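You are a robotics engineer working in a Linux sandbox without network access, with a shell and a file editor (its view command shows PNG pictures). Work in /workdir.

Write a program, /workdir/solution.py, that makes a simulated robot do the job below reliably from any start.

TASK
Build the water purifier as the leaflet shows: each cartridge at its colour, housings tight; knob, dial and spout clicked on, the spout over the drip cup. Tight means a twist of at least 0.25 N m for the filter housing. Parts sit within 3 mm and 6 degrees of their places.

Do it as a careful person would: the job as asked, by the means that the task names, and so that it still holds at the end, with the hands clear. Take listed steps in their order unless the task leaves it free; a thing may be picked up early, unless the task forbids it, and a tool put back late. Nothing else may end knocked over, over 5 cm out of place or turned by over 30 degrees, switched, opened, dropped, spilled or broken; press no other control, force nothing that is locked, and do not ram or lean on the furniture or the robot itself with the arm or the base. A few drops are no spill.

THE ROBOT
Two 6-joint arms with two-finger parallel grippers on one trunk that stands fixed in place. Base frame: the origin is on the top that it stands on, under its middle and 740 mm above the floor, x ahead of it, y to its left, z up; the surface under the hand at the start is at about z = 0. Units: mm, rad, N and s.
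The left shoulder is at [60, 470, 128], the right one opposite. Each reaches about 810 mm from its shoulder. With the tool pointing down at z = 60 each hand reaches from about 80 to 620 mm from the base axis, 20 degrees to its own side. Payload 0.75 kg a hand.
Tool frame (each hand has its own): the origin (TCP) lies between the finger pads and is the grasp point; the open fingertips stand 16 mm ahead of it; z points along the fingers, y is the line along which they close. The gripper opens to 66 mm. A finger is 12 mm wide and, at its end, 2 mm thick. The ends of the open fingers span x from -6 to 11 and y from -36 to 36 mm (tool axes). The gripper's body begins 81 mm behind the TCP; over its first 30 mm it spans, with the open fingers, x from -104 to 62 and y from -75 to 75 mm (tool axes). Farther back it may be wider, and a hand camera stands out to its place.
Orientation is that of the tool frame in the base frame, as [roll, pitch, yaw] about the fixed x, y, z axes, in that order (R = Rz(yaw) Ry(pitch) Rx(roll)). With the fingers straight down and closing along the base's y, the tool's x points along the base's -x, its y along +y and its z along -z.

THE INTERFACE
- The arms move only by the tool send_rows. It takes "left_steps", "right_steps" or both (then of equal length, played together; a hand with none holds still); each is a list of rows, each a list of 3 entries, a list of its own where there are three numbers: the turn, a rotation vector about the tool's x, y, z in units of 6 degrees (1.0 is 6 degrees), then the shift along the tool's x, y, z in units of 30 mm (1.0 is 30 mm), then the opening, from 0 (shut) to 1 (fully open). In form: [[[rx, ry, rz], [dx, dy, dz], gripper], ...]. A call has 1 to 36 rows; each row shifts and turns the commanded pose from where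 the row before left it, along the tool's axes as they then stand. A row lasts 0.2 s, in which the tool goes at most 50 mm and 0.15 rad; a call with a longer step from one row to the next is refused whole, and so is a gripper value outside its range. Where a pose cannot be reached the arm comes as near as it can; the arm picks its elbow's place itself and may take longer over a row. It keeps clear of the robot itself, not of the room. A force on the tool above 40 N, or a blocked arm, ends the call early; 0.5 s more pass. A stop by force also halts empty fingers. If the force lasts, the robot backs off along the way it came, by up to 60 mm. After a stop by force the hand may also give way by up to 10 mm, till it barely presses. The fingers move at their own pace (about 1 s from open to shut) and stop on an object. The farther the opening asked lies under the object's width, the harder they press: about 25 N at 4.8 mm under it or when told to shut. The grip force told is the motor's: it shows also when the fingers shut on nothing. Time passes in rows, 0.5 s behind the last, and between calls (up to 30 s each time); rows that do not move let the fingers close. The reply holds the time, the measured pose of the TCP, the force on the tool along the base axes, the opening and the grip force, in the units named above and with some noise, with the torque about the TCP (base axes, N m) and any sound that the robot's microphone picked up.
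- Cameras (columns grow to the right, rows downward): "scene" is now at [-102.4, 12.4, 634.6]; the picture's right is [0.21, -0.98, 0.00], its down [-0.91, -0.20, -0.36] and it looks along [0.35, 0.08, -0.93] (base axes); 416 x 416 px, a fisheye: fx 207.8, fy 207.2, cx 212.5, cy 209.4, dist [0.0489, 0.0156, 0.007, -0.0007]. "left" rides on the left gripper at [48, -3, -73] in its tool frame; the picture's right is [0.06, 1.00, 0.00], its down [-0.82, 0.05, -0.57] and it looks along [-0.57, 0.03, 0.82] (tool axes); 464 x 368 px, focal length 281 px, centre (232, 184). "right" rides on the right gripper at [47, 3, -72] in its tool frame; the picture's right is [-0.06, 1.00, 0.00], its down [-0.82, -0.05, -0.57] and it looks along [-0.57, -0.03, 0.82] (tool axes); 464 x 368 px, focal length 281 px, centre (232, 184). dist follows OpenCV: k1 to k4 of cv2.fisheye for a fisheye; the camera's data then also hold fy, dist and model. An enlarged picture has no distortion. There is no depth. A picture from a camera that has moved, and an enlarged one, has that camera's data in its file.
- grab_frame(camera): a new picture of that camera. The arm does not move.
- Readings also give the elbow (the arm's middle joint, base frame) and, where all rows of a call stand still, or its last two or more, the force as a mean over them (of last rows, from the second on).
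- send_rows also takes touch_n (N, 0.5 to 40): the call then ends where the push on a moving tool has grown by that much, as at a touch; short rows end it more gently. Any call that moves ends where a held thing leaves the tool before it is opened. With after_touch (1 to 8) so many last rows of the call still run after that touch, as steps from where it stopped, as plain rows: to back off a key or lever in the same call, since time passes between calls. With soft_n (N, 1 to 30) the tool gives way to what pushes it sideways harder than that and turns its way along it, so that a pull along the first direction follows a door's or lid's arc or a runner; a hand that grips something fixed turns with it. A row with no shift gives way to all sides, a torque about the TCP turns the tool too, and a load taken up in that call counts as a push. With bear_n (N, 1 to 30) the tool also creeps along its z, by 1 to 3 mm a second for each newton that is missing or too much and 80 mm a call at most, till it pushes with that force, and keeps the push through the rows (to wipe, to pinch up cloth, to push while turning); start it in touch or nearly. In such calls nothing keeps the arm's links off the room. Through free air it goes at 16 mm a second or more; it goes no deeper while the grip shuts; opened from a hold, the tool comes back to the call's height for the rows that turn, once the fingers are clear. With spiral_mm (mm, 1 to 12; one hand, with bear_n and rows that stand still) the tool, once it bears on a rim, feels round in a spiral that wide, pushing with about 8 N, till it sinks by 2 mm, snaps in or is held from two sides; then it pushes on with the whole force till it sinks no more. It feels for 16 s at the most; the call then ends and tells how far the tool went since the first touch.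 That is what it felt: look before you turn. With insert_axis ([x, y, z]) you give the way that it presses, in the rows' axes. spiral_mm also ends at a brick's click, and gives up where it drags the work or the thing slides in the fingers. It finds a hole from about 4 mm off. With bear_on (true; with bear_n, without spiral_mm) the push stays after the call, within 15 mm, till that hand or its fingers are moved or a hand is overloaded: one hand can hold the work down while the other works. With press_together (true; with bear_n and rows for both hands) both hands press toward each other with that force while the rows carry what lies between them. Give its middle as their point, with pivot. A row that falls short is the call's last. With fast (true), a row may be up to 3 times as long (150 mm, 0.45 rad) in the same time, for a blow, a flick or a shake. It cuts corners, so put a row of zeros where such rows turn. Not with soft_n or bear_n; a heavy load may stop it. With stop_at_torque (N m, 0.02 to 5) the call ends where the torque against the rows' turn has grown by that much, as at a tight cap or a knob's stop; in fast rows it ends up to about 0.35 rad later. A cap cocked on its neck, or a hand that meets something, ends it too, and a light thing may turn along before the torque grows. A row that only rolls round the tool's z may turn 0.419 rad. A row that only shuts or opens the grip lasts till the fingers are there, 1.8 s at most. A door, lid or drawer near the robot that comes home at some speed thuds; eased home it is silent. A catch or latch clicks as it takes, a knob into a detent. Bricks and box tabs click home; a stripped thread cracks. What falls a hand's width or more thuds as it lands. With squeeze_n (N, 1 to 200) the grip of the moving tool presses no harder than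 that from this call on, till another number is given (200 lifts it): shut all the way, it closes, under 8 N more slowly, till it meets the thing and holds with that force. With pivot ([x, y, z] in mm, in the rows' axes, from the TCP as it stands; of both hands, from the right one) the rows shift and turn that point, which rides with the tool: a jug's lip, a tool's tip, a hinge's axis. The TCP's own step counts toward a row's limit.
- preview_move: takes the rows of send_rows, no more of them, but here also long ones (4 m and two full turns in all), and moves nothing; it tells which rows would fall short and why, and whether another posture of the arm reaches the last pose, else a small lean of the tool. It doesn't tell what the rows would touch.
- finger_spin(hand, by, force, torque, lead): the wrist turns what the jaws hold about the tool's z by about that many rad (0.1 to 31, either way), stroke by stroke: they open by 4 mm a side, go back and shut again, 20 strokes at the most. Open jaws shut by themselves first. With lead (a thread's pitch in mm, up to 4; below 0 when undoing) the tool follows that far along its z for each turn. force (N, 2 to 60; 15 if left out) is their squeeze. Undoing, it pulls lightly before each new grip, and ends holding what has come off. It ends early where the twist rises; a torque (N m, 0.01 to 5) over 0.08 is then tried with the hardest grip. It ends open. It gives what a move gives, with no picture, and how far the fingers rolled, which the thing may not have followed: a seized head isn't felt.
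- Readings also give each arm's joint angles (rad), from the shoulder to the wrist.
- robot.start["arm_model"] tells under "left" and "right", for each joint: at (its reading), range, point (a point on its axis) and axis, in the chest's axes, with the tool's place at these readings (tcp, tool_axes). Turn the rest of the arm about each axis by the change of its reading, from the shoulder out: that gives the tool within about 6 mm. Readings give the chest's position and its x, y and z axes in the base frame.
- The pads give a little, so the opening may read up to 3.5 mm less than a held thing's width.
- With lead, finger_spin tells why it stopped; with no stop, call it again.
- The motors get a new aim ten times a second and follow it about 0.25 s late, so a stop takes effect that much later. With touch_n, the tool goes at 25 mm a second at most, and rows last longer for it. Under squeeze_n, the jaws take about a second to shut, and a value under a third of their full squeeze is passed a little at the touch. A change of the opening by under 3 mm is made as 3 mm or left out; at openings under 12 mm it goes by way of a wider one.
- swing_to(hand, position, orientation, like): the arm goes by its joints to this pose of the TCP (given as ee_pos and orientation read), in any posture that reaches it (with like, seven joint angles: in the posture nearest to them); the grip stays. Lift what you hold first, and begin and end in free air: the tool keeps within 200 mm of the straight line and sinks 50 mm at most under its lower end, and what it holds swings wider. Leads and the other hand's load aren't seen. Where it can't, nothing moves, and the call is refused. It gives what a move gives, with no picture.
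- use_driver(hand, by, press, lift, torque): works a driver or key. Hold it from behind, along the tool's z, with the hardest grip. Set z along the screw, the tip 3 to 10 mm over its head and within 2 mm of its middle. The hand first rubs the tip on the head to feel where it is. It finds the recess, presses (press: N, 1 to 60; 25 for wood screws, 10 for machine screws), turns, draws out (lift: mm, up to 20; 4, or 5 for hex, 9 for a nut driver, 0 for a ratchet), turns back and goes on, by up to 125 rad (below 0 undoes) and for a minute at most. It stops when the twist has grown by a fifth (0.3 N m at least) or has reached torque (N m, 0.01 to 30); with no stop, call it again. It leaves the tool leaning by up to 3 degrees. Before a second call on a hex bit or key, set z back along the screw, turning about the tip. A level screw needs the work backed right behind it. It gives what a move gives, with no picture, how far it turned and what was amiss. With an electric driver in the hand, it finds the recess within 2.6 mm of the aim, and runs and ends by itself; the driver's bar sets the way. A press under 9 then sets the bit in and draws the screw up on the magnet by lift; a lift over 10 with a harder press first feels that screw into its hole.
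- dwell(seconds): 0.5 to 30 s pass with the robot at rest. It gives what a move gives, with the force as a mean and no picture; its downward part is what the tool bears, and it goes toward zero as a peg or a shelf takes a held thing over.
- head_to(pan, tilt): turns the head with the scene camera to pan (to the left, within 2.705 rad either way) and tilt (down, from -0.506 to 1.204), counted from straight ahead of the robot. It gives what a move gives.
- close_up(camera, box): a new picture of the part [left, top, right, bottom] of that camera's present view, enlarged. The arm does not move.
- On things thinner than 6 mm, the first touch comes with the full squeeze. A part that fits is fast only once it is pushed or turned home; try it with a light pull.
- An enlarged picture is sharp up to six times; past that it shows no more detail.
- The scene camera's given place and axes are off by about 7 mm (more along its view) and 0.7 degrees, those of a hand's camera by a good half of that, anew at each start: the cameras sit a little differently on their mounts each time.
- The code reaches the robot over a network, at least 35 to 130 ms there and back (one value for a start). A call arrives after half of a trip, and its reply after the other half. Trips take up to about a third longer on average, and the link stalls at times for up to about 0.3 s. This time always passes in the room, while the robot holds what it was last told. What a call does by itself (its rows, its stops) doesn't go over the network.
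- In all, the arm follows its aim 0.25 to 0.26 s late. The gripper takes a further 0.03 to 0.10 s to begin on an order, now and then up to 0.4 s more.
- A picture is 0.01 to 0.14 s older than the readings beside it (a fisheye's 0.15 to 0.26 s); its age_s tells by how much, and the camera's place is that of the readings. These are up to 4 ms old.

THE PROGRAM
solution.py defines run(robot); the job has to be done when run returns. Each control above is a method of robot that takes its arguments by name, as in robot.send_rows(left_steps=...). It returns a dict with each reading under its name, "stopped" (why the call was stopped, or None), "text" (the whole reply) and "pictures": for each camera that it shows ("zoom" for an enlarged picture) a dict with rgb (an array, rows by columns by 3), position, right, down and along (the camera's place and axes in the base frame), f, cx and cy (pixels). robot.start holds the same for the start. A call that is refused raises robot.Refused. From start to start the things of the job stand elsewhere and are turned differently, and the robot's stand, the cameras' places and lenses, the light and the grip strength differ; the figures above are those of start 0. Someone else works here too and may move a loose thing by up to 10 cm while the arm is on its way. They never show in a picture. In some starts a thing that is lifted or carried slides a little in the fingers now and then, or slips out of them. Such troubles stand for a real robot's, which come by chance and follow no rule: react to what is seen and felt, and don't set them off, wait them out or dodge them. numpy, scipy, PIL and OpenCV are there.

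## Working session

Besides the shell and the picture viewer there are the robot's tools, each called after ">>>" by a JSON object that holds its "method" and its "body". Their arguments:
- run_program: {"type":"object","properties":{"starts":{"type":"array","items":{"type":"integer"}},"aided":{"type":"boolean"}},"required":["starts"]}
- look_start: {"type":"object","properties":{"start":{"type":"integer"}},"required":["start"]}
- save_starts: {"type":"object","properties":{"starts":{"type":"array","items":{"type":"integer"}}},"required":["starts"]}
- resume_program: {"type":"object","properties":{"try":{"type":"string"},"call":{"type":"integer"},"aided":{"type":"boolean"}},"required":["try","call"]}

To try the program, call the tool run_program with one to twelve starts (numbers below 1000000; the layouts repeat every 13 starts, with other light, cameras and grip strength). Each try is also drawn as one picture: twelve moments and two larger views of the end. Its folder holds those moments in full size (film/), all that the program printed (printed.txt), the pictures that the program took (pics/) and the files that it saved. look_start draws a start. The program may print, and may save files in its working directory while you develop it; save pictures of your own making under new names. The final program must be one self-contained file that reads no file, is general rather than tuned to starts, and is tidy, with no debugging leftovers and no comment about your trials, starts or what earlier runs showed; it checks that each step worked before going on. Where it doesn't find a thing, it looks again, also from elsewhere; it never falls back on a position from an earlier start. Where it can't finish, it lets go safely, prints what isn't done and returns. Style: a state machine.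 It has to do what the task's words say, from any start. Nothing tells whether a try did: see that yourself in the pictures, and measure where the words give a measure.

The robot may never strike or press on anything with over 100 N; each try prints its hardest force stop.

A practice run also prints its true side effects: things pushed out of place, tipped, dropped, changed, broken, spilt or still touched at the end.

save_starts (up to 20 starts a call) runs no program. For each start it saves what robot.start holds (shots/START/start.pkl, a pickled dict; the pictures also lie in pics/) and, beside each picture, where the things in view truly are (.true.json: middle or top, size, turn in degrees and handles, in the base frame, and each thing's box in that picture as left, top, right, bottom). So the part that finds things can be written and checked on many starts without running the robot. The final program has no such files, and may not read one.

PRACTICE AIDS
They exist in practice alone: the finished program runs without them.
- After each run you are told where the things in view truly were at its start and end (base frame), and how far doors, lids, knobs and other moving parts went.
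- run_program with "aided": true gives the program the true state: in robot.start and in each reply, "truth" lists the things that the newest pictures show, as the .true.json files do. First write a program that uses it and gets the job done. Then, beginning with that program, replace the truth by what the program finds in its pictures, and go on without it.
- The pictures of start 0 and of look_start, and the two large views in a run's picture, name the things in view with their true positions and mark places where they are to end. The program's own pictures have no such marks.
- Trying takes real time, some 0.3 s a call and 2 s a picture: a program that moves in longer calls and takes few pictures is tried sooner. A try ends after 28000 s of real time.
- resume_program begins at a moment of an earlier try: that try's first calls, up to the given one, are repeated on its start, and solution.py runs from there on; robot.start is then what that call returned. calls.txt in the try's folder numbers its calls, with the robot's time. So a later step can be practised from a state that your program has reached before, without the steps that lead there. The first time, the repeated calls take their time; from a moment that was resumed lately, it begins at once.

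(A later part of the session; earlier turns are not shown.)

View /tmp/a.png

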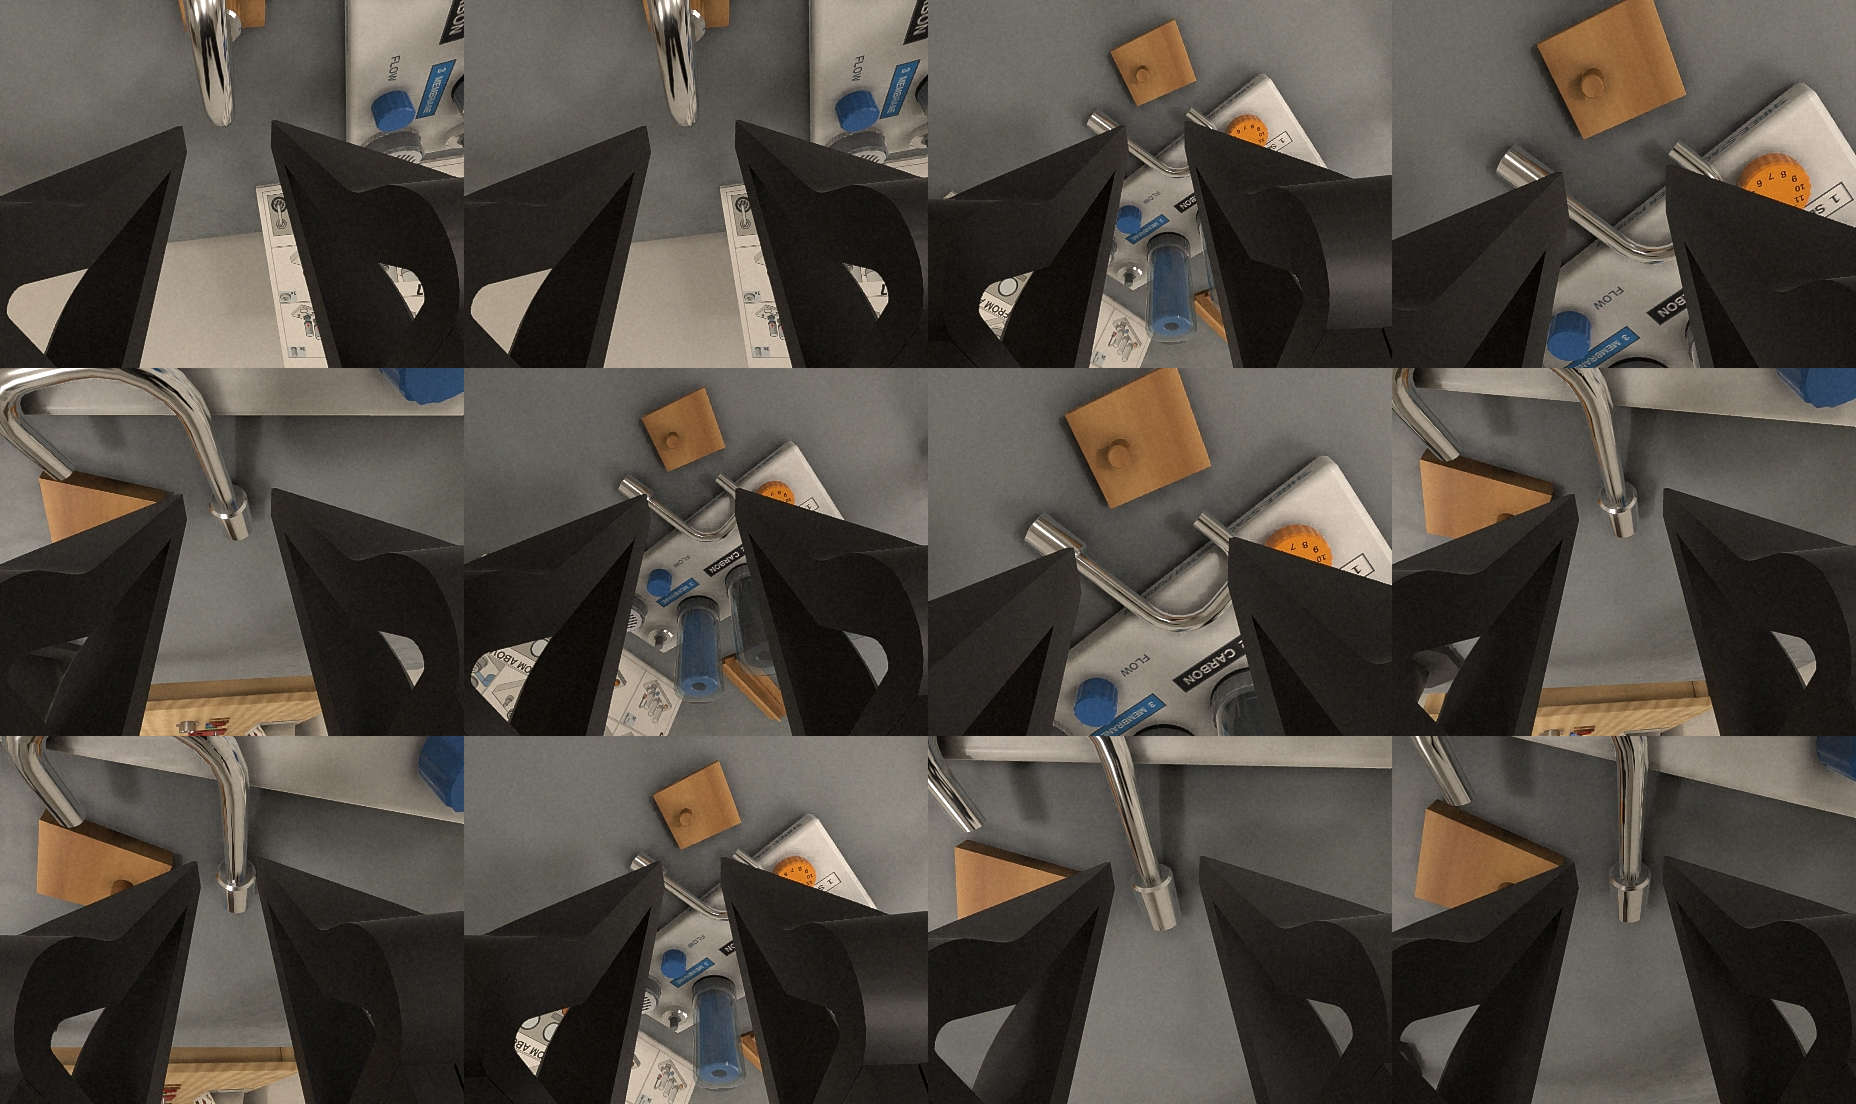

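```bash
cd /workdir/dev; wc -l src/*.py; cat src/50_planning.py
```

```text
   153 src/10_geometry.py
   385 src/20_shapes.py
   261 src/30_vision.py
   347 src/40_arm.py
   178 src/50_planning.py
   269 src/55_bench.py
   173 src/60_survey.py
   268 src/65_scan.py
   954 src/80_job.py
  2988 total
# ---------------------------------------------------------------- planning

BACK_OFF = 60.0  # along the fingers, before a grasp and after a release
HOVER = 10.0  # under a part that waits over its place
LIFT = 25.0  # off the table
HOOK_TILTS = 13 * DEG, 7 * DEG  # of a ring, as it is dipped over its head and as it is let go
CRAMPED = 4.0  # what a stance loses if the hand barely clears what is around
FOLDED = 140.0  # nearer than this to its shoulder's axis, a hand may meet its own arm


def clearance(points, solids, limit=26.0):
    """The least distance of each set of points (..., n, 3) from the solids, up to the limit."""
    flat = points.reshape(-1, 3)
    least = np.full(len(flat), float(limit))
    x, y, z = np.ascontiguousarray(flat.T, np.float32)
    for solid in solids:
        reach = np.abs(solid.pose[:3, :3]) @ np.r_[solid.half[:1], solid.half[-2:]] + limit
        low, high = np.float32([solid.pose[:3, 3] - reach, solid.pose[:3, 3] + reach])
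        near = np.flatnonzero((z < high[2]) & (x > low[0]) & (x < high[0]) & (y > low[1]) & (y < high[1]))
        if len(near):
            least[near] = np.minimum(least[near], solid.distance(flat[near]))
    return least.reshape(points.shape[:-1]).min(-1)


def surface_points(shape, around=10):
    """Points over the outside of a shape's cylinders."""
    points = []
    for solid in shape.solids:
        radius, half = solid.half
        rings = grid(np.arange(around) * 2 * np.pi / around, np.linspace(-half, half, 2 + int(half / 10)))
        points.append(carry(solid.pose, np.c_[radius * np.cos(rings[:, 0]), radius * np.sin(rings[:, 0]), rings[:, 1]]))
    return np.concatenate(points)


def spread_over(poses, points):
    return points @ np.swapaxes(poses[..., :3, :3], -1, -2) + poses[..., None, :3, 3]


def arm_clearance(arm, q, points, solids, limit=26.0):
    """Room of the hand's points and of the arm's links from the solids and the table."""
    elbow, wrist, tool = arm.links(q)
    hand = spread_over(tool, points)
    links = elbow[..., None, :] + np.linspace(0, 1, 8)[:, None] * (wrist - elbow)[..., None, :]
    return np.min([clearance(hand, solids, limit), hand[..., 2].min(-1), clearance(links, solids, limit + 38) - 38], 0)


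def plan_path(arm, goal, points, solids, margin=35.0):
    """Corners of a way through joint space that keeps a margin, except near its own ends."""
    start = arm.joints
    ends = np.array([start, goal])
    end_room = arm_clearance(arm, ends, points, solids, margin + 5)
    end_points = spread_over(arm.forward(ends), points[::12])
    random = np.random.default_rng(0)

    def is_free(a, b):
        q = np.linspace(a, b, 3 + int(np.abs(b - a) @ (45, 45, 30, 16, 16, 9)))
        spots = spread_over(arm.forward(q), points[::12])
        gone = np.linalg.norm(spots[:, None] - end_points, axis=-1).max(-1)
        needed = np.minimum(margin, (end_room - 3 + 0.25 * np.maximum(gone - 20, 0)).min(1))
        return np.all(arm_clearance(arm, q, points, solids, margin + 5) >= needed)

    def raised(q, up, back):
        pose = arm.forward(q)
        inward = unit((arm.shoulder - pose[:3, 3]) * (1, 1, 0))
        lifted, room = arm.solve(shifted(pose, up * UP + back * inward))
        return lifted if room > 0 and np.abs(lifted - q).max() < 1.2 else q - np.array([0, up / 520, 0, 0, 0, 0])

    if is_free(start, goal):
        return [start, goal]
    lifts = [(0, 0), (50, 0), (100, 0), (100, 50), (160, 0), (170, 70), (240, 50), (300, 100)]
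    exits = [[(up, q) for up, back in lifts for q in [raised(end, up, back)] if not up or is_free(end, q)]
             for end in ends]
    for _, a, b in sorted(((i + j, a, b) for i, a in exits[0] for j, b in exits[1]), key=lambda way: way[0]):
        if is_free(a, b):
            return [start, a, b, goal]
    trees = [[[end, q] for _, q in found] for end, found in zip(ends, exits)]
    for attempt in range(500):
        grown, other = trees[attempt % 2], trees[1 - attempt % 2]
        branch = grown[random.integers(len(grown))]
        q = branch[-1] + random.normal((0, -0.1, 0, 0, 0, 0), (0.15, 0.15, 0.2, 0.2, 0.25, 0.4))
        if arm.solve(arm.forward(q))[1] < 0 or q[4] < 0.2 or not is_free(branch[-1], q):
            continue
        grown.append(branch + [q])
        for far in sorted(other, key=lambda way: way[-1][1])[:2]:
            if is_free(q, far[-1]):
                way = grown[-1] + far[::-1]
                return way[::-1] if attempt % 2 else way
    if margin > 12:
        return plan_path(arm, goal, points, solids, margin / 2)
    raise Trouble("no free way for the arm")


def spread_for(kind, letting_go=False):
    """The opening with which the fingers come to a part or leave it."""
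    return min(kind.width + (10 if kind.wall or letting_go else 20), FULL_OPENING)


def pinches(kind, hold):
    """Tool poses in a part's own frame for one way to take it, and their leans."""
    slim = hold.past == 0
    leans = np.array([0, 8, 16, 24, 31, 37, 43, 48] + ([] if slim else [56, 65, 75, 85, 95])) * DEG
    bearings, leans, aside, rolls = grid(np.arange(hold.sides) * 2 * np.pi / hold.sides, np.r_[leans, -leans[1:]],
                                         np.unique([-kind.wall, kind.wall]), span(0.41 * bool(hold.out), 0.2)).T
    axes = turn(0, rolls) @ tool_axes(bearings, leans)
    pads = PINCH - hold.past * UP + slim * 2.75 * np.sign(leans)[:, None] * X_AXIS + aside[:, None] * Y_AXIS
    heights = hold.height + slim * 2.5 * np.abs(np.sin(leans))
    return pose_of(axes, heights[:, None] * UP + hold.out * X_AXIS - (axes @ pads[..., None])[..., 0]), np.abs(leans)


def flipped(shape):
    """The step that turns a round shape end over end where it stands."""
    return pose_of(turn(0, np.pi), UP * shape.height)


@cache
def grasps_of(kind, awkward=False):
    """The tool poses in a part's own frame that keep the hand clear of the part, what each costs, and what more
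    it costs to push with it. Where it lies awkwardly, a round part may also be taken across or by its other end."""
    found, solids = [], kind.shape.solids
    for hold in kind.holds:
        grasps, leans = pinches(kind, hold)
        fits = clearance(spread_over(grasps, hand_points(kind.width)[FINGER_POINTS:]), solids) > 8
        if kind is SWAN_NECK:
            for distance in np.arange(0, BACK_OFF, 8):
                fits &= clearance(spread_over(backed(grasps, distance), hand_points(spread_for(kind))), solids) > 6
            flat = np.abs(grasps[:, 0, 1]) < 0.01
            for opening in (kind.width, kind.width + 12):
                fits &= flat | (clearance(spread_over(grasps, hand_points(opening)), solids[2:]) > 8)
        costs = hold.cost + (3.0 if kind.wall else 0.6) * leans[fits]
        found.append((grasps[fits], costs, np.full(len(costs), hold.out / 50)))
    if awkward and kind.shape.round and not kind.wall:
        grasps, leans = pinches(kind, Hold(kind.shape.height / 2, 4))
        across = grasps[leans > 50 * DEG]
        grasps = np.concatenate([across, flipped(kind.shape) @ np.concatenate([across, found[-1][0]])])
        grasps = grasps[clearance(spread_over(grasps, hand_points(kind.width)), solids) > -0.7]
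        found.append((grasps, np.ones(len(grasps)), np.ones(len(grasps))))
    return [np.concatenate(column) for column in zip(*found)]


def backed(tool, distance=BACK_OFF):
    return shifted(tool, -distance * tool[..., :3, 2])


def stance_quality(arm, tools, rise, opening, solids, shut=None):
    """How well the arm can stand at tool poses, come to them along the fingers, shut them so far
    and rise from them: at most 2, and minus infinity if it cannot."""
    if len(tools) > 400:
        return np.concatenate([stance_quality(arm, some, rise, opening, solids, shut)
                               for some in np.array_split(tools, len(tools) // 300 + 1)])
    ways = np.stack([tools, backed(tools), shifted(tools, rise * UP), backed(tools, BACK_OFF / 2),
                     shifted(tools, rise / 2 * UP)], 1)
    q, room = arm.solve(ways)
    room = room.min(1)
    able = (room > 0) & (np.ptp(q, axis=1).max(1) < 1.0)
    if shut is not None:
        able &= clearance(spread_over(tools, hand_points(shut)[:TIP_POINTS]), solids) > 0
    quality = np.full(len(tools), -np.inf)
    if able.any():
        points = hand_points(opening)
        tips = spread_over(shifted(tools[able], 6 * UP), points[:TIP_POINTS])
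        tips = np.minimum(clearance(tips, solids), tips[..., 2].min(-1))
        rest = arm_clearance(arm, q[able], points[TIP_POINTS:], solids).min(1)
        twist = np.abs(q[able, 0, 3]) * 0.15 + np.abs(q[able, 0, 5]) * 0.05 + np.abs(tools[able, 2, 1])
        least = np.minimum(tips + 1, rest)
        cramped = np.select([least > 5, least > -1], [0, CRAMPED + 0.3 * (5 - least)], np.inf)
        folded = np.linalg.norm((spread_over(ways[able, :3], points[FINGER_POINTS:]) - arm.shoulder)[..., :2], axis=-1)
        cramped += np.clip((FOLDED - folded.min((1, 2))) / 10, 0, 3)
        quality[able] = np.minimum(room[able] / 0.3, 1) ** 0.5 + np.minimum(rest / 25, 1) - twist - cramped
    return quality


def hooked(grasps, tilt):
    """Grasps of a ring, turned about its held wall so that its free side dips."""
    wall = (grasps @ np.r_[PINCH, 1])[..., :3] * (1, 1, 0)
    axes = rotation(np.cross(unit(wall), UP) * tilt)
    return pose_of(axes, wall - (axes @ wall[..., None])[..., 0]) @ grasps
```

```bash
cd /workdir/dev; sed -n 1,420p src/80_job.py
```

```text
# ----------------------------------------------------------------- the job

MOST_STARTS, MOST_TRIES = 10, 30  # a try is a plan or a setback with one part
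THREAD = 2 * np.pi * BOWL.drop / PITCH  # how far a housing turns till it meets its ring
TWIST = 0.55  # N m at the wrist, which leaves the housing's share well over what is asked
ASKEW = 6.5 * DEG  # a spout that points farther off is put on anew
# The pushes for a click: downward, and away from the shoulder to free what friction holds.
CLICK_PUSHES = (8, 0), (16, 0), (22, 0), (26, 0), (29, 0), (31, 4), (31, -4), (34, 3), (34, -3), (35, 0)
PROBES = [far * turn(2, angle * DEG)[:, 0] for far, first in ((1, 0), (1.8, 30))
          for angle in first + np.array([0, 120, 240, 300, 60, 180])] + [np.zeros(3)]
SEARCH_SPOTS = ((280, 80), (480, 100), (450, 340), (260, 300), (330, 520), (120, 220))
HEAD_POSES = ((0.0, 1.0), (0.35, 0.85), (-0.35, 1.15))
# The hands' views of the base for the calibration: lean, roll, distance and place along the base.
CALIBRATION_VIEWS = ((0.2, 0, 260, 0), (0.1, 1.3, 210, -50), (0.1, -1.3, 210, 50), (-0.55, 2.6, 220, 0),
                     (-0.55, -2.6, 220, 0), (0.45, 0, 240, 0), (-0.2, 0, 260, 0))


class Job:
    """The state machine. Each state is a method that returns the next state."""

    def __init__(self, robot):
        self.rig = Rig(robot)
        self.head = HeadCamera(self.rig)
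        self.calibration = self.bench = None
        self.last_survey = None  # the head's picture from before a part went missing
        self.part = self.move = self.stroke = None
        self.grip = None  # the held part's pose in the tool's frame
        self.bias = np.eye(4)  # from where the base is to where the working hand finds it
        self.false_starts = 0

    @property
    def arm(self):
        return self.move.arm

    @property
    def kind(self):
        return self.part.kind

    @property
    def goal(self):
        return self.bias @ self.move.goal

    @property
    def entry(self):
        return self.bench.entry(self.part, self.move.goal)

    # moving about

    def other(self, arm):
        return self.rig.arms[arm is self.rig.arms[0]]

    def obstacles(self, arm):
        solids = self.other(arm).solids()
        if self.grip is None:
            return solids + (self.bench.solids() if self.bench else [])
        if arm is not self.arm:
            solids += [solid.placed(self.arm.pose @ self.grip) for solid in self.kind.shape.solids]
        return solids + self.bench.solids(self.part)

    def go(self, arm, pose):
        """Takes a hand, with what it holds, to a pose through free air."""
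        if not arm.aim_known:
            arm.rest()
        points = hand_points(arm.opening)
        if self.grip is not None and arm is self.arm:
            points = np.vstack([points, carry(self.grip, surface_points(self.kind.shape))])
        arm.travel(plan_path(arm, arm.solve(pose)[0], points, self.obstacles(arm)))

    def park(self, but=None):
        """Takes the hands out of each other's way and out of the head camera's view."""
        for arm in self.rig.arms:
            rest = pose_of(tool_axes(0, 0), arm.told_shoulder + (230, -30 * arm.sign, 170))
            if arm is not but and np.linalg.norm(step_between(arm.pose, rest)[3:]) > 40:
                self.go(arm, rest)

    def viewpoints(self, arm, target, axes, distances):
        """Of the tool poses that point the camera at a target, those that the arm can take with room to spare."""
        ahead = carry(arm.mount, unit(np.array([0, -0.2, 1])) * distances[:, None])
        poses = pose_of(axes, target - (axes @ ahead[..., None])[..., 0])
        poses = poses[arm.solve(poses)[1] > 0.05]
        return poses[arm_clearance(arm, arm.solve(poses)[0], hand_points(FULL_OPENING), self.obstacles(arm), 60) > 55]

    def aim_camera(self, arm, target, lean, roll, distance):
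        """Points a hand's camera at a target, about as asked. Returns whether the arm can do that."""
        bearing = np.arctan2(*(target - arm.shoulder)[1::-1])
        rolled, farther, pitch = grid((1, 0.8), (0, 50, -30), 0.15 * np.arange(5)).T
        axes = turn(2, bearing) @ turn(1, -pitch) @ tool_axes(roll * rolled, lean)
        poses = self.viewpoints(arm, target, axes, distance + farther)
        if len(poses):
            self.go(arm, poses[0])
        return len(poses) > 0

    def tool_for(self, goal):
        """The tool's pose that has the held part at a goal."""
        if not self.kind.shape.round:
            return goal @ inverse(self.grip)
        axes = self.move.put[:3, :3]
        axes = swing(axes @ self.grip[:3, 2], goal[:3, 2]) @ axes
        return pose_of(axes, goal[:3, 3] - axes @ self.grip[:3, 3])

    def over_goal(self, height):
        return shifted(self.tool_for(self.goal), UP * height)

    def goal_in_reach(self):
        return self.arm.solve(np.array([self.over_goal(0), self.over_goal(self.entry + HOVER)]))[1].min() > -0.1

    def back_away(self):
        """Takes the open hand off a part: back along the fingers if the arm can, else upward."""
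        arm = self.arm
        ways = np.array([backed(arm.pose), backed(arm.pose, 40), shifted(arm.pose, 45 * UP)])
        able = arm.solve(ways)[1] > -0.1
        if able.any():
            arm.glide(ways[able.argmax()], 60)

    def centre(self, height):
        """Brings the held part's foot to so far over its goal, and well onto the goal's axis."""
        self.arm.glide(self.over_goal(height), 30, touch_n=20)
        error = self.arm.settle(self.over_goal(height), 0.6, self.grip[:3, 3], upright=0.25)
        say('centred %.1f' % error, self.held_miss())  #dev

    def descend(self, height):
        """Lowers the held part till its foot is so far over its goal. Returns how much is left of the way."""
        for _ in range(2):
            self.arm.follow(self.arm.line(self.over_goal(height), 22), free=False, touch_n=20)
            self.check_hold()
            say('down to %.0f' % height, self.held_miss(), self.arm.reads('contact_force'))  #dev
            if self.held_miss()[2] - height < 1.5 or self.arm.reads("contact_force")[2] > 8:
                break
        return self.held_miss()[2] - height

    def feel_down(self, height, pitch):
        """Lowers the held part; where it stands on something, lifts it and tries a pitch or two to the sides."""
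        bias = self.bias
        for probe in PROBES[:2 + self.part.tries] if self.kind is SWAN_NECK else PROBES:
            left = self.descend(height)
            if left < 3.5:
                return
            self.bias = shifted(bias, pitch * probe)
            self.centre(height + left + 4)
        raise Trouble(f"the {self.part.name} does not go on")

    def push_to_click(self):
        arm, start = self.arm, self.arm.pose[2, 3]
        if not self.clicked():
            arm.press([out * arm.outward - down * UP for down, out in CLICK_PUSHES],
                      lambda: self.clicked() or arm.pose[2, 3] < start - 28)

    def swivel_path(self):
        """Joints that turn the held spout about its foot to its goal, the way round that is clear of the housings;
        None if the arm cannot go that way."""
        arm, held = self.arm, self.arm.pose @ self.grip
        seat = self.bench.base @ self.part.seat
        start, end = ((heading(inverse(seat) @ pose) + np.pi / 2) % (2 * np.pi) - np.pi / 2
                      for pose in (held, self.move.goal))
        axes = seat[:3, :3] @ turn(2, np.linspace(start, end, int(abs(end - start) / 0.06) + 3))
        path, room = arm.solve(pose_of(axes, held[:3, 3]) @ inverse(self.grip))
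        gap = arm_clearance(arm, path, hand_points(arm.opening), self.obstacles(arm))
        say('swivel', round(start / DEG), round(end / DEG), 'room %.2f gap %.1f step %.2f' % (room.min(), gap.min(), np.abs(np.diff(path, axis=0)).max()))  #dev
        able = room.min() > -0.1 and gap.min() > 4 and np.abs(np.diff([arm.joints, *path], axis=0)).max() < 0.3
        return path if able else None

    def along_stroke(self, angles, turned):
        """Joints at angles of the screwing stroke, for a housing that has been turned on so far."""
        steps = np.asarray(angles) / SPIN_STEP
        before = np.clip(steps.astype(int), 0, len(self.stroke.tools) - 2)
        sunk = -UP * np.minimum(np.broadcast_to(turned, steps.shape), THREAD)[:, None] * PITCH / (2 * np.pi)
        a, b = (self.arm.solve(shifted(self.stroke.tools[before + i], sunk))[0] for i in (0, 1))
        return a + (b - a) * (steps - before)[:, None]

    # looking and feeling

    def holds(self):
        return -4 < self.arm.opening - self.kind.width < 2.5

    def holds_by_edges(self):
        """Whether only the fingers' edges have the spout's tube. After some tries, less will do."""
        return self.kind is SWAN_NECK and self.arm.opening < (8.8 if len(self.part.tried) < 4 else 7.5)

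    def holds_too_low(self):
        """Whether the fingertips would meet the cup's rim before the grille is in. After some tries, it will do."""
        tips = carry(inverse(self.grip), hand_points(self.kind.width)[:TIP_POINTS])
        return self.kind is DRIP_GRILLE and self.move.final and tips[:, 2].min() < 2.6 and self.part.tries < 5

    def check_hold(self):
        if not self.holds():
            raise Trouble(f"the {self.part.name} is not in the fingers")

    def clicked(self):
        return [sound for sound in self.rig.sounds if sound in ("snap", "pop")][-1:] == ["snap"]

    def is_on_stub(self, pose):
        return np.linalg.norm((self.bench.base @ self.part.seat - pose)[:3, 3]) < 12

    def held_miss(self):
        """How far the held part's foot is from its goal."""
        return (self.arm.pose @ self.grip)[:3, 3] - self.goal[:3, 3]

    def lay_out(self, view):
        """Starts the picture of the table afresh."""
        self.bench = Bench(self.rig.arms, self.calibration.base)
        scan = Scan(view, self.bench)
        scan.find_base()
        self.bench.fixtures += scan.find_leaflet()
        scan.find_loose_things()

    def close_look(self, pose):
        return self.arm.close_look(carry(pose, self.kind.shape.centre), self.kind.shape.size)

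    def outlooks(self, target, marks, weights=None):
        """The free hand's poses for looking at a target, where they look from, and how much they see of the marks."""
        arm = self.other(self.arm)
        bearings, leans, distances = grid(np.arange(0, 360, 12) * DEG, (0.2, 0.45, 0.7, 0.95), (240, 310, 400, 520)).T
        poses = self.viewpoints(arm, target, tool_axes(bearings, leans), distances)
        eyes = (poses @ arm.mount)[:, :3, 3]
        blockers = self.bench.solids(self.part) + self.arm.solids()
        hidden = [np.average(np.any([solid.hides(marks, eye, 2.0) for solid in blockers], 0), weights=weights)
                  for eye in eyes]
        return poses, eyes - target, 1 - np.array(hidden)

    def look_from(self, pose, target, size):
        """The free hand's pictures of a target that the working hand is at."""
        arm = self.other(self.arm)
        self.go(arm, pose)
        views = arm.close_look(target, size)
        for view, points in product(views, self.arm.outline()):
            view.cover(points, view.f / 70)
        return views

    def side_look(self):
        """The free hand's picture of the held part, as nearly along the fingers' line as it can be had."""
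        shape, held = self.kind.shape, self.arm.pose @ self.grip
        target, marks = carry(held, shape.centre * 0.8), carry(held, surface_points(shape)[::3])
        poses, ways, shown = self.outlooks(target, marks, np.exp(-marks[:, 2] / 60))
        if not len(poses):
            return []
        merit = shown * (0.3 + np.abs(unit(ways) @ self.arm.pose[:3, 1])) - np.linalg.norm(ways, axis=1) / 1500
        views = self.look_from(poses[merit.argmax()], target, 1.2 * shape.size)
        self.park(but=self.arm)
        base = self.bias @ self.bench.base
        seen = self.fit_base(views[0], base, [0.003, 0.003, 0.005, 2, 2, 1])
        if seen is not None:
            views[-1].pose = base @ inverse(seen) @ views[-1].pose
        return views[-1:]

    def stub_looks(self):
        """The free hand's pictures of the spout's stub and what is over it, from two sides well apart."""
        target = self.goal[:3, 3] + 22 * UP
        marks = target + np.c_[13 * turn(2, np.arange(40) * 2.4)[:, :2, 0], np.linspace(-17, 30, 40)]
        poses, ways, shown = self.outlooks(target, marks)
        if not len(poses):
            return []
        merit = shown ** 2 - np.linalg.norm(ways, axis=1) / 1500 - 0.5 * np.abs(unit(ways)[:, 2] - 0.5)
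        apart = np.linalg.norm(np.cross(unit(ways)[:, None], unit(ways)), axis=-1)
        pair = np.unravel_index(np.argmax(merit[:, None] + merit + 1.5 * np.minimum(apart, 0.85)), apart.shape)
        say('pair', shown[list(pair)], ways[list(pair)].round().tolist(), apart[pair])  #dev
        return (self.look_from(poses[i], target, 70) for i in set(pair))

    def fit_base(self, view, base, spread):
        """The pose of the base in a picture of the part's seat, or None."""
        seat = pose_of(place=self.part.seat[:3, 3])
        blockers = self.bench.built() + [solid.placed(self.arm.pose @ self.grip) for solid in self.kind.shape.blinds]
        fit = fit_shape([view], About(BASE, seat[:3, 3]), base @ seat, spread, 3.5, blockers)
        say('base found %.2f vis %.2f' % (fit.found, fit.visible), step_between(base @ seat, fit.pose) / [DEG, DEG, DEG, 1, 1, 1], 'sd', np.sqrt(np.diag(np.linalg.inv(fit.information + np.diag([1e5, 1e5, 4e4, .7, .7, 2]))))[3:]); show('base', view, [(About(BASE, seat[:3, 3]), fit.pose)])  #dev
        return fit.pose @ inverse(seat) if fit.found > 0.4 and fit.visible > 0.02 else None

    def sight(self, pose, doubt, heights, tilt, expected=False, views=None):
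        """Fits the part within so many mm of a pose, near one of the heights over it, and tilted by about so much."""
        shape, views = self.kind.shape, views or self.close_look(pose)
        spun = shape.round and (abs(pose[2, 2]) > 0.9 or tilt > 0.1)
        turns, axes = ([0.0], pose[:3, :3]) if spun else (span(0.15, 0.03 + tilt / 3), np.eye(3))
        tilts, shifts = span(2 * tilt, 0.07), span(doubt, 1.5 + 5 * tilt)
        about = pose_of(place=carry(pose, shape.centre))
        leans = nudged(about, np.pad(grid(tilts, tilts, turns) @ axes.T, ((0, 0), (0, 3)))) @ inverse(about) @ pose
        guesses = shifted(leans[:, None], grid(shifts, shifts, heights)).astype(np.float32).reshape(-1, 4, 4)
        spread = [tilt, tilt, max(tilt, 0.03), min(doubt / 2, 4), min(doubt / 2, 4), 2 if len(heights) > 1 else 0.5]
        fit = seek_shape(views, shape, guesses, spread, self.bench.solids(self.part), likely=[pose] * expected)
        if self.part.fallen and shape.mark and fit.outline > 0.45 and shows_other_end(views[-1], shape, fit.pose):
            fit = fit_shape(views, shape, fit.pose @ flipped(shape), spread, 2.5, self.bench.solids(self.part))
        say('sight', self.part.name, 'found %.2f/%.2f w%.2f vis %.2f' % (fit.found, fit.outline, fit.worst, fit.visible), step_between(pose, fit.pose) / [DEG, DEG, DEG, 1, 1, 1], 'truth', versus(self, fit.pose)); show('sight', views[-1], [(shape, fit.pose)])  #dev
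        return fit

    def sight_upright_spout(self):
        """Seen edge-on, the spout tells little of how far off it is; the base or the block under it tells more."""
        pose, seat, on_stub = self.part.pose, self.part.seat, self.is_on_stub(self.part.pose)
        shape, support = (BASE, self.bench.base) if on_stub else (PEG_BLOCK, self.bench.stands.get(PEG_BLOCK))
        if support is None:
            return self.sight(pose, 9, [0], 0.006)
        guesses = nudged(support, grid([0], [0], span(0.04, 0.02), span(8, 1.5), span(8, 1.5), [0]))
        blockers = [solid for part in self.bench.parts if part.pose is not None for solid in part.solids]
        fit = seek_shape([self.arm.look()], shape, guesses, [0.003, 0.003, 0.02, 3, 3, 0.7], blockers)
        sure = fit.found > 0.75 and fit.visible > 0.04 if on_stub else fit.found > 0.9 and fit.visible > 0.2
        upon = inverse(support) @ pose
        say('support', on_stub, '%.2f %.2f' % (fit.found, fit.visible), step_between(support, fit.pose)[3:])  #dev
        if on_stub:
            upon = pose_of(turn(2, heading(upon)), seat[:3, 3])
            upon = upon if self.clicked() else shifted(upon, 3 * UP) @ SPOUT_LOOSE
            return self.sight((fit.pose if sure else support) @ upon, 2 if sure else 3, [0], 0.006, expected=True)
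        if not sure:
            return self.sight(pose, 9, [0], 0.006)
        peg = SPOUT_ON_PEG[:3, 3] * (-np.sign(upon[0, 3]), 1, 1)
        upon = pose_of(turn(2, heading(upon)) @ SPOUT_ON_PEG[:3, :3], peg)
        return self.sight(fit.pose @ upon, 2.5, [0], 0.006, expected=True)

    def sight_heading(self, pose):
        """Corrects the heading of a spout on its stub by a look from above, in the plane of its arch."""
        target, marks = carry(pose, (SPOUT.reach / 2, 0, SPOUT.height)), carry(pose, SPOUT.middle[::3])
        bearings, leans, distances = grid(np.arange(0, 360, 12) * DEG, span(0.5, 0.25), (210, 280, 380)).T
        built = self.bench.built()

        def merit(look):
            camera = look[1] @ look[0].mount
            seen, way = carry(inverse(camera), marks), camera[:3, 3] - target
            hidden = np.any([solid.hides(marks, camera[:3, 3], 2.0) for solid in built], 0)
            shown = ~hidden & (np.abs(seen[:, 1] / seen[:, 2] + 0.32) < 0.3)  # in the picture, over the fingertips
            _, aside, above = unit(way) @ pose[:3, :3]
            return shown.mean() - 1.5 * abs(aside) + 0.4 * above - np.linalg.norm(way) / 1500

        self.park()
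        looks = [(arm, tool) for arm in self.rig.arms
                 for tool in self.viewpoints(arm, target, tool_axes(bearings, leans), distances)]
        if not looks:
            return pose
        arm, tool = max(looks, key=merit)
        say('outlook', arm.side, len(looks), merit((arm, tool)), (tool @ arm.mount)[:3, 3] - target)  #dev
        arm.set_jaw(FULL_OPENING)
        self.go(arm, tool)
        views = arm.close_look(target - 25 * UP, 1.6 * SPOUT.reach)
        guesses = nudged(pose, grid([0], [0], span(0.42, 0.02), span(6, 1), span(6, 1), [0]))
        fit = seek_shape(views, SPOUT, guesses, [0.006, 0.006, 0.05, 2, 2, 0.5], built)
        say('HEADING outline %.2f' % fit.outline, 'before', off_heading(self, pose), 'after', off_heading(self, fit.pose), step_between(pose, fit.pose)[3:]); show('top', views[-1], [(SPOUT, fit.pose)])  #dev
        self.park()
        return nudged(pose, step_between(pose, fit.pose) * (0, 0, fit.outline > 0.5, 0, 0, 0))

    def sight_fallen(self):
        """Fits a part that may lie anyhow. It is taken to rest on a level top unless it clearly leans."""
        part, shape, views = self.part, self.kind.shape, self.close_look(self.part.pose)
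        poses, part.rivals = [part.pose, *part.rivals], ()

        def merit(fit):
            return (0.7 * fit.outline + 0.3 * fit.found) * fit.evenness * min(fit.visible / 0.3, 1) ** 0.5

        level = max((self.sight(pose, 12, span(2 * shape.round, 2), 0.012, views=views)
                     for pose in distinct(shape, [settled(self.bench, shape, pose) for pose in poses])), key=merit)
        fits = [self.sight(pose, 12, span(6, 3), 0.11, True, views) for pose in poses]
        if max(map(merit, [level, *fits])) < 0.55 + 0.25 * (shape is RING) and shape.round:
            fits.append(self.sight(part.pose, 15, span(12, 6), 0.25, views=views))
        leaning = max(fits, key=merit)
        if shape is SPOUT:  # its thin outline tells little of how far off it is
            others = self.bench.solids(part)
            pose = rested(shape, leaning.pose, views[0].eye, others, 36)
            leaning = fit_shape(views, shape, pose, [0.05, 0.05, 0.05, 2, 2, 0.5], 5, others)
        say('fallen: level %.2f leaning %.2f' % (merit(level), merit(leaning)), versus(self, level.pose), versus(self, leaning.pose))  #dev
        return level if merit(level) > merit(leaning) - (0.1 if shape.round else 0.15) else leaning

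    def find_close_by(self):
        """Finds the loose part about where it is thought to be. Returns by what step that has changed."""
        part = self.part
        if self.kind is SWAN_NECK and self.bench.entry(part, part.pose):
            fit = self.sight_upright_spout()
        elif part.fallen or part.tried or self.kind is SWAN_NECK:
            fit = self.sight_fallen()
        else:
            fit = self.sight(part.pose, 12, span(6, 2), 0.006 if part.pose[2, 2] > 0.999 else 0.02)
        faint = self.kind is BOWL and self.bench.entry(part, part.pose)  # its cartridge shows through
        if fit.outline * (fit.evenness if part.losses else 1) < (0.33 if faint else 0.5):
            part.lose(part.pose)
            raise Trouble(f"the {part.name} is not where it was")
        pose = surfaced(self.kind.shape, fit.pose, carry(self.arm.pose, self.arm.mount[:3, 3]))
        step, part.pose = step_between(part.pose, pose), pose
        self.kind is SWAN_NECK and say('HEADING located', off_heading(self, pose), 'step %.1f' % (step[2] / DEG))  #dev
        return step

    def measure_grip(self):
        """Finds how the part sits in the fingers. Returns whether it has slid far."""
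        tool, pinch = self.arm.pose, pose_of(place=carry(inverse(self.grip), PINCH))
        views = (self.side_look() if self.kind.long else []) + self.close_look(tool @ self.grip)
        shape = About(self.kind.shape, pinch[:3, 3])
        slides = span(min(self.kind.shape.height / 2 + 4, 24), 1.5)
        guesses = tool @ nudged(self.grip @ pinch, grid([0], span(0.4, 0.04), [0], slides, [0], slides))
        sway = 0.05 if self.kind.wall else 0.015
        fit = seek_shape(views, shape, guesses, [sway, 0.04, sway, 2, 0.7, 2], self.bench.solids(self.part),
                         tool[:3, :3], [tool @ self.grip @ pinch], 0.0 if self.kind.long else 0.012)
        slide = step_between(self.grip @ pinch, inverse(tool) @ fit.pose)
        say('grip %.2f/%.2f vis %.2f' % (fit.found, fit.outline, fit.visible), slide / [DEG, DEG, DEG, 1, 1, 1], 'opening', self.arm.opening, 'truth', versus(self, fit.pose @ inverse(pinch)), 'before', versus(self, tool @ self.grip)); show('grip', views[-1], [(shape, fit.pose)]); self.kind.long and show('side', views[0], [(shape, fit.pose)])  #dev
        if fit.outline < 0.45:
            return False
        self.grip = inverse(tool) @ fit.pose @ inverse(pinch)
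        self.kind is SWAN_NECK and say('HEADING held', off_heading(self, tool @ self.grip))  #dev
        return np.linalg.norm(slide[:3]) > 0.15 or np.linalg.norm(slide[3:]) > 7

    def measure_socket(self):
        """Finds how the held spout stands to its stub, and takes that for its grip. Returns by how much it was off."""
        stub = self.bias @ self.bench.base @ pose_of(place=BASE.stub)
        information, pull = np.diag(1 / np.square([0.03, 0.03, 0.005, 3, 3, 3])), np.zeros(6)
        built = [solid for solid in self.bench.built() if np.linalg.norm((solid.pose - stub)[:2, 3]) > 20]
        for views in self.stub_looks():
            held, axes = self.arm.pose @ self.grip, views[0].pose[:3, :3]
            around = grid(span(9, 0.9), span(9, 0.9), [0]) @ axes.T
            blockers = built + [solid.placed(held) for solid in SOCKET.solids]
            seat = seek_shape(views, STUB_IN_COLLAR, shifted(stub, around), [0.002] * 3 + [3, 3, 0.5], blockers,
                              axes, [stub])
            spigot = fit_shape(views[-1:], SPIGOT, seat.pose, [0.002] * 3 + [0.2, 0.1, 0.1], 1.0, blockers, axes=axes)
            show('wide', views[0], [(SPIGOT, stub), (SPOUT, held)]); show('stub', views[-1], [(SPIGOT, stub), (SPOUT, held)]); before = step_between(stub, seat.pose)[3:] @ axes; pickle.dump((held, stub, [(b.pose, b.half) for b in built]), open('k%04d.pkl' % SPY[0].n, 'wb'))  #dev
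            for view in views:
                view.pose = shifted(view.pose, (stub - spigot.pose)[:3, 3])
            leaning = nudged(held, np.outer(span(0.15, 0.025), np.r_[axes[:, 2], 0, 0, 0]))
            fit = seek_shape(views, SPOUT, shifted(leaning[:, None], around).reshape(-1, 4, 4),
                             [0.01, 0.01, 0.05, 4, 4, 0.5], built, axes, [held])
            say('socket', 'stub %.2f/%.2f vis %.2f' % (seat.found, seat.outline, seat.visible), before, step_between(seat.pose, spigot.pose)[3:] @ axes, 'spout %.2f/%.2f vis %.2f' % (fit.found, fit.outline, fit.visible), step_between(held, fit.pose)[:3] @ axes / DEG, step_between(held, fit.pose)[3:] @ axes); show('socket', views[-1], [(SPOUT, fit.pose), (STUB_IN_COLLAR, stub)])  #dev
            if min(seat.found, fit.outline) > 0.45:
                information += fit.information
                pull += fit.information @ step_between(held, fit.pose)
        step = np.linalg.solve(information, pull)
        say('line-up', step / [DEG, DEG, DEG, 1, 1, 1], 'miss', self.held_miss())  #dev
        self.grip = inverse(self.arm.pose) @ nudged(self.arm.pose @ self.grip, step)
        return np.linalg.norm(step * (60, 60, 0, 1, 1, 0.3))

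    def measure_goal(self):
        """Finds the base by the hand that holds the part over it, or else checks it by the head."""
        base = self.bench.base
```

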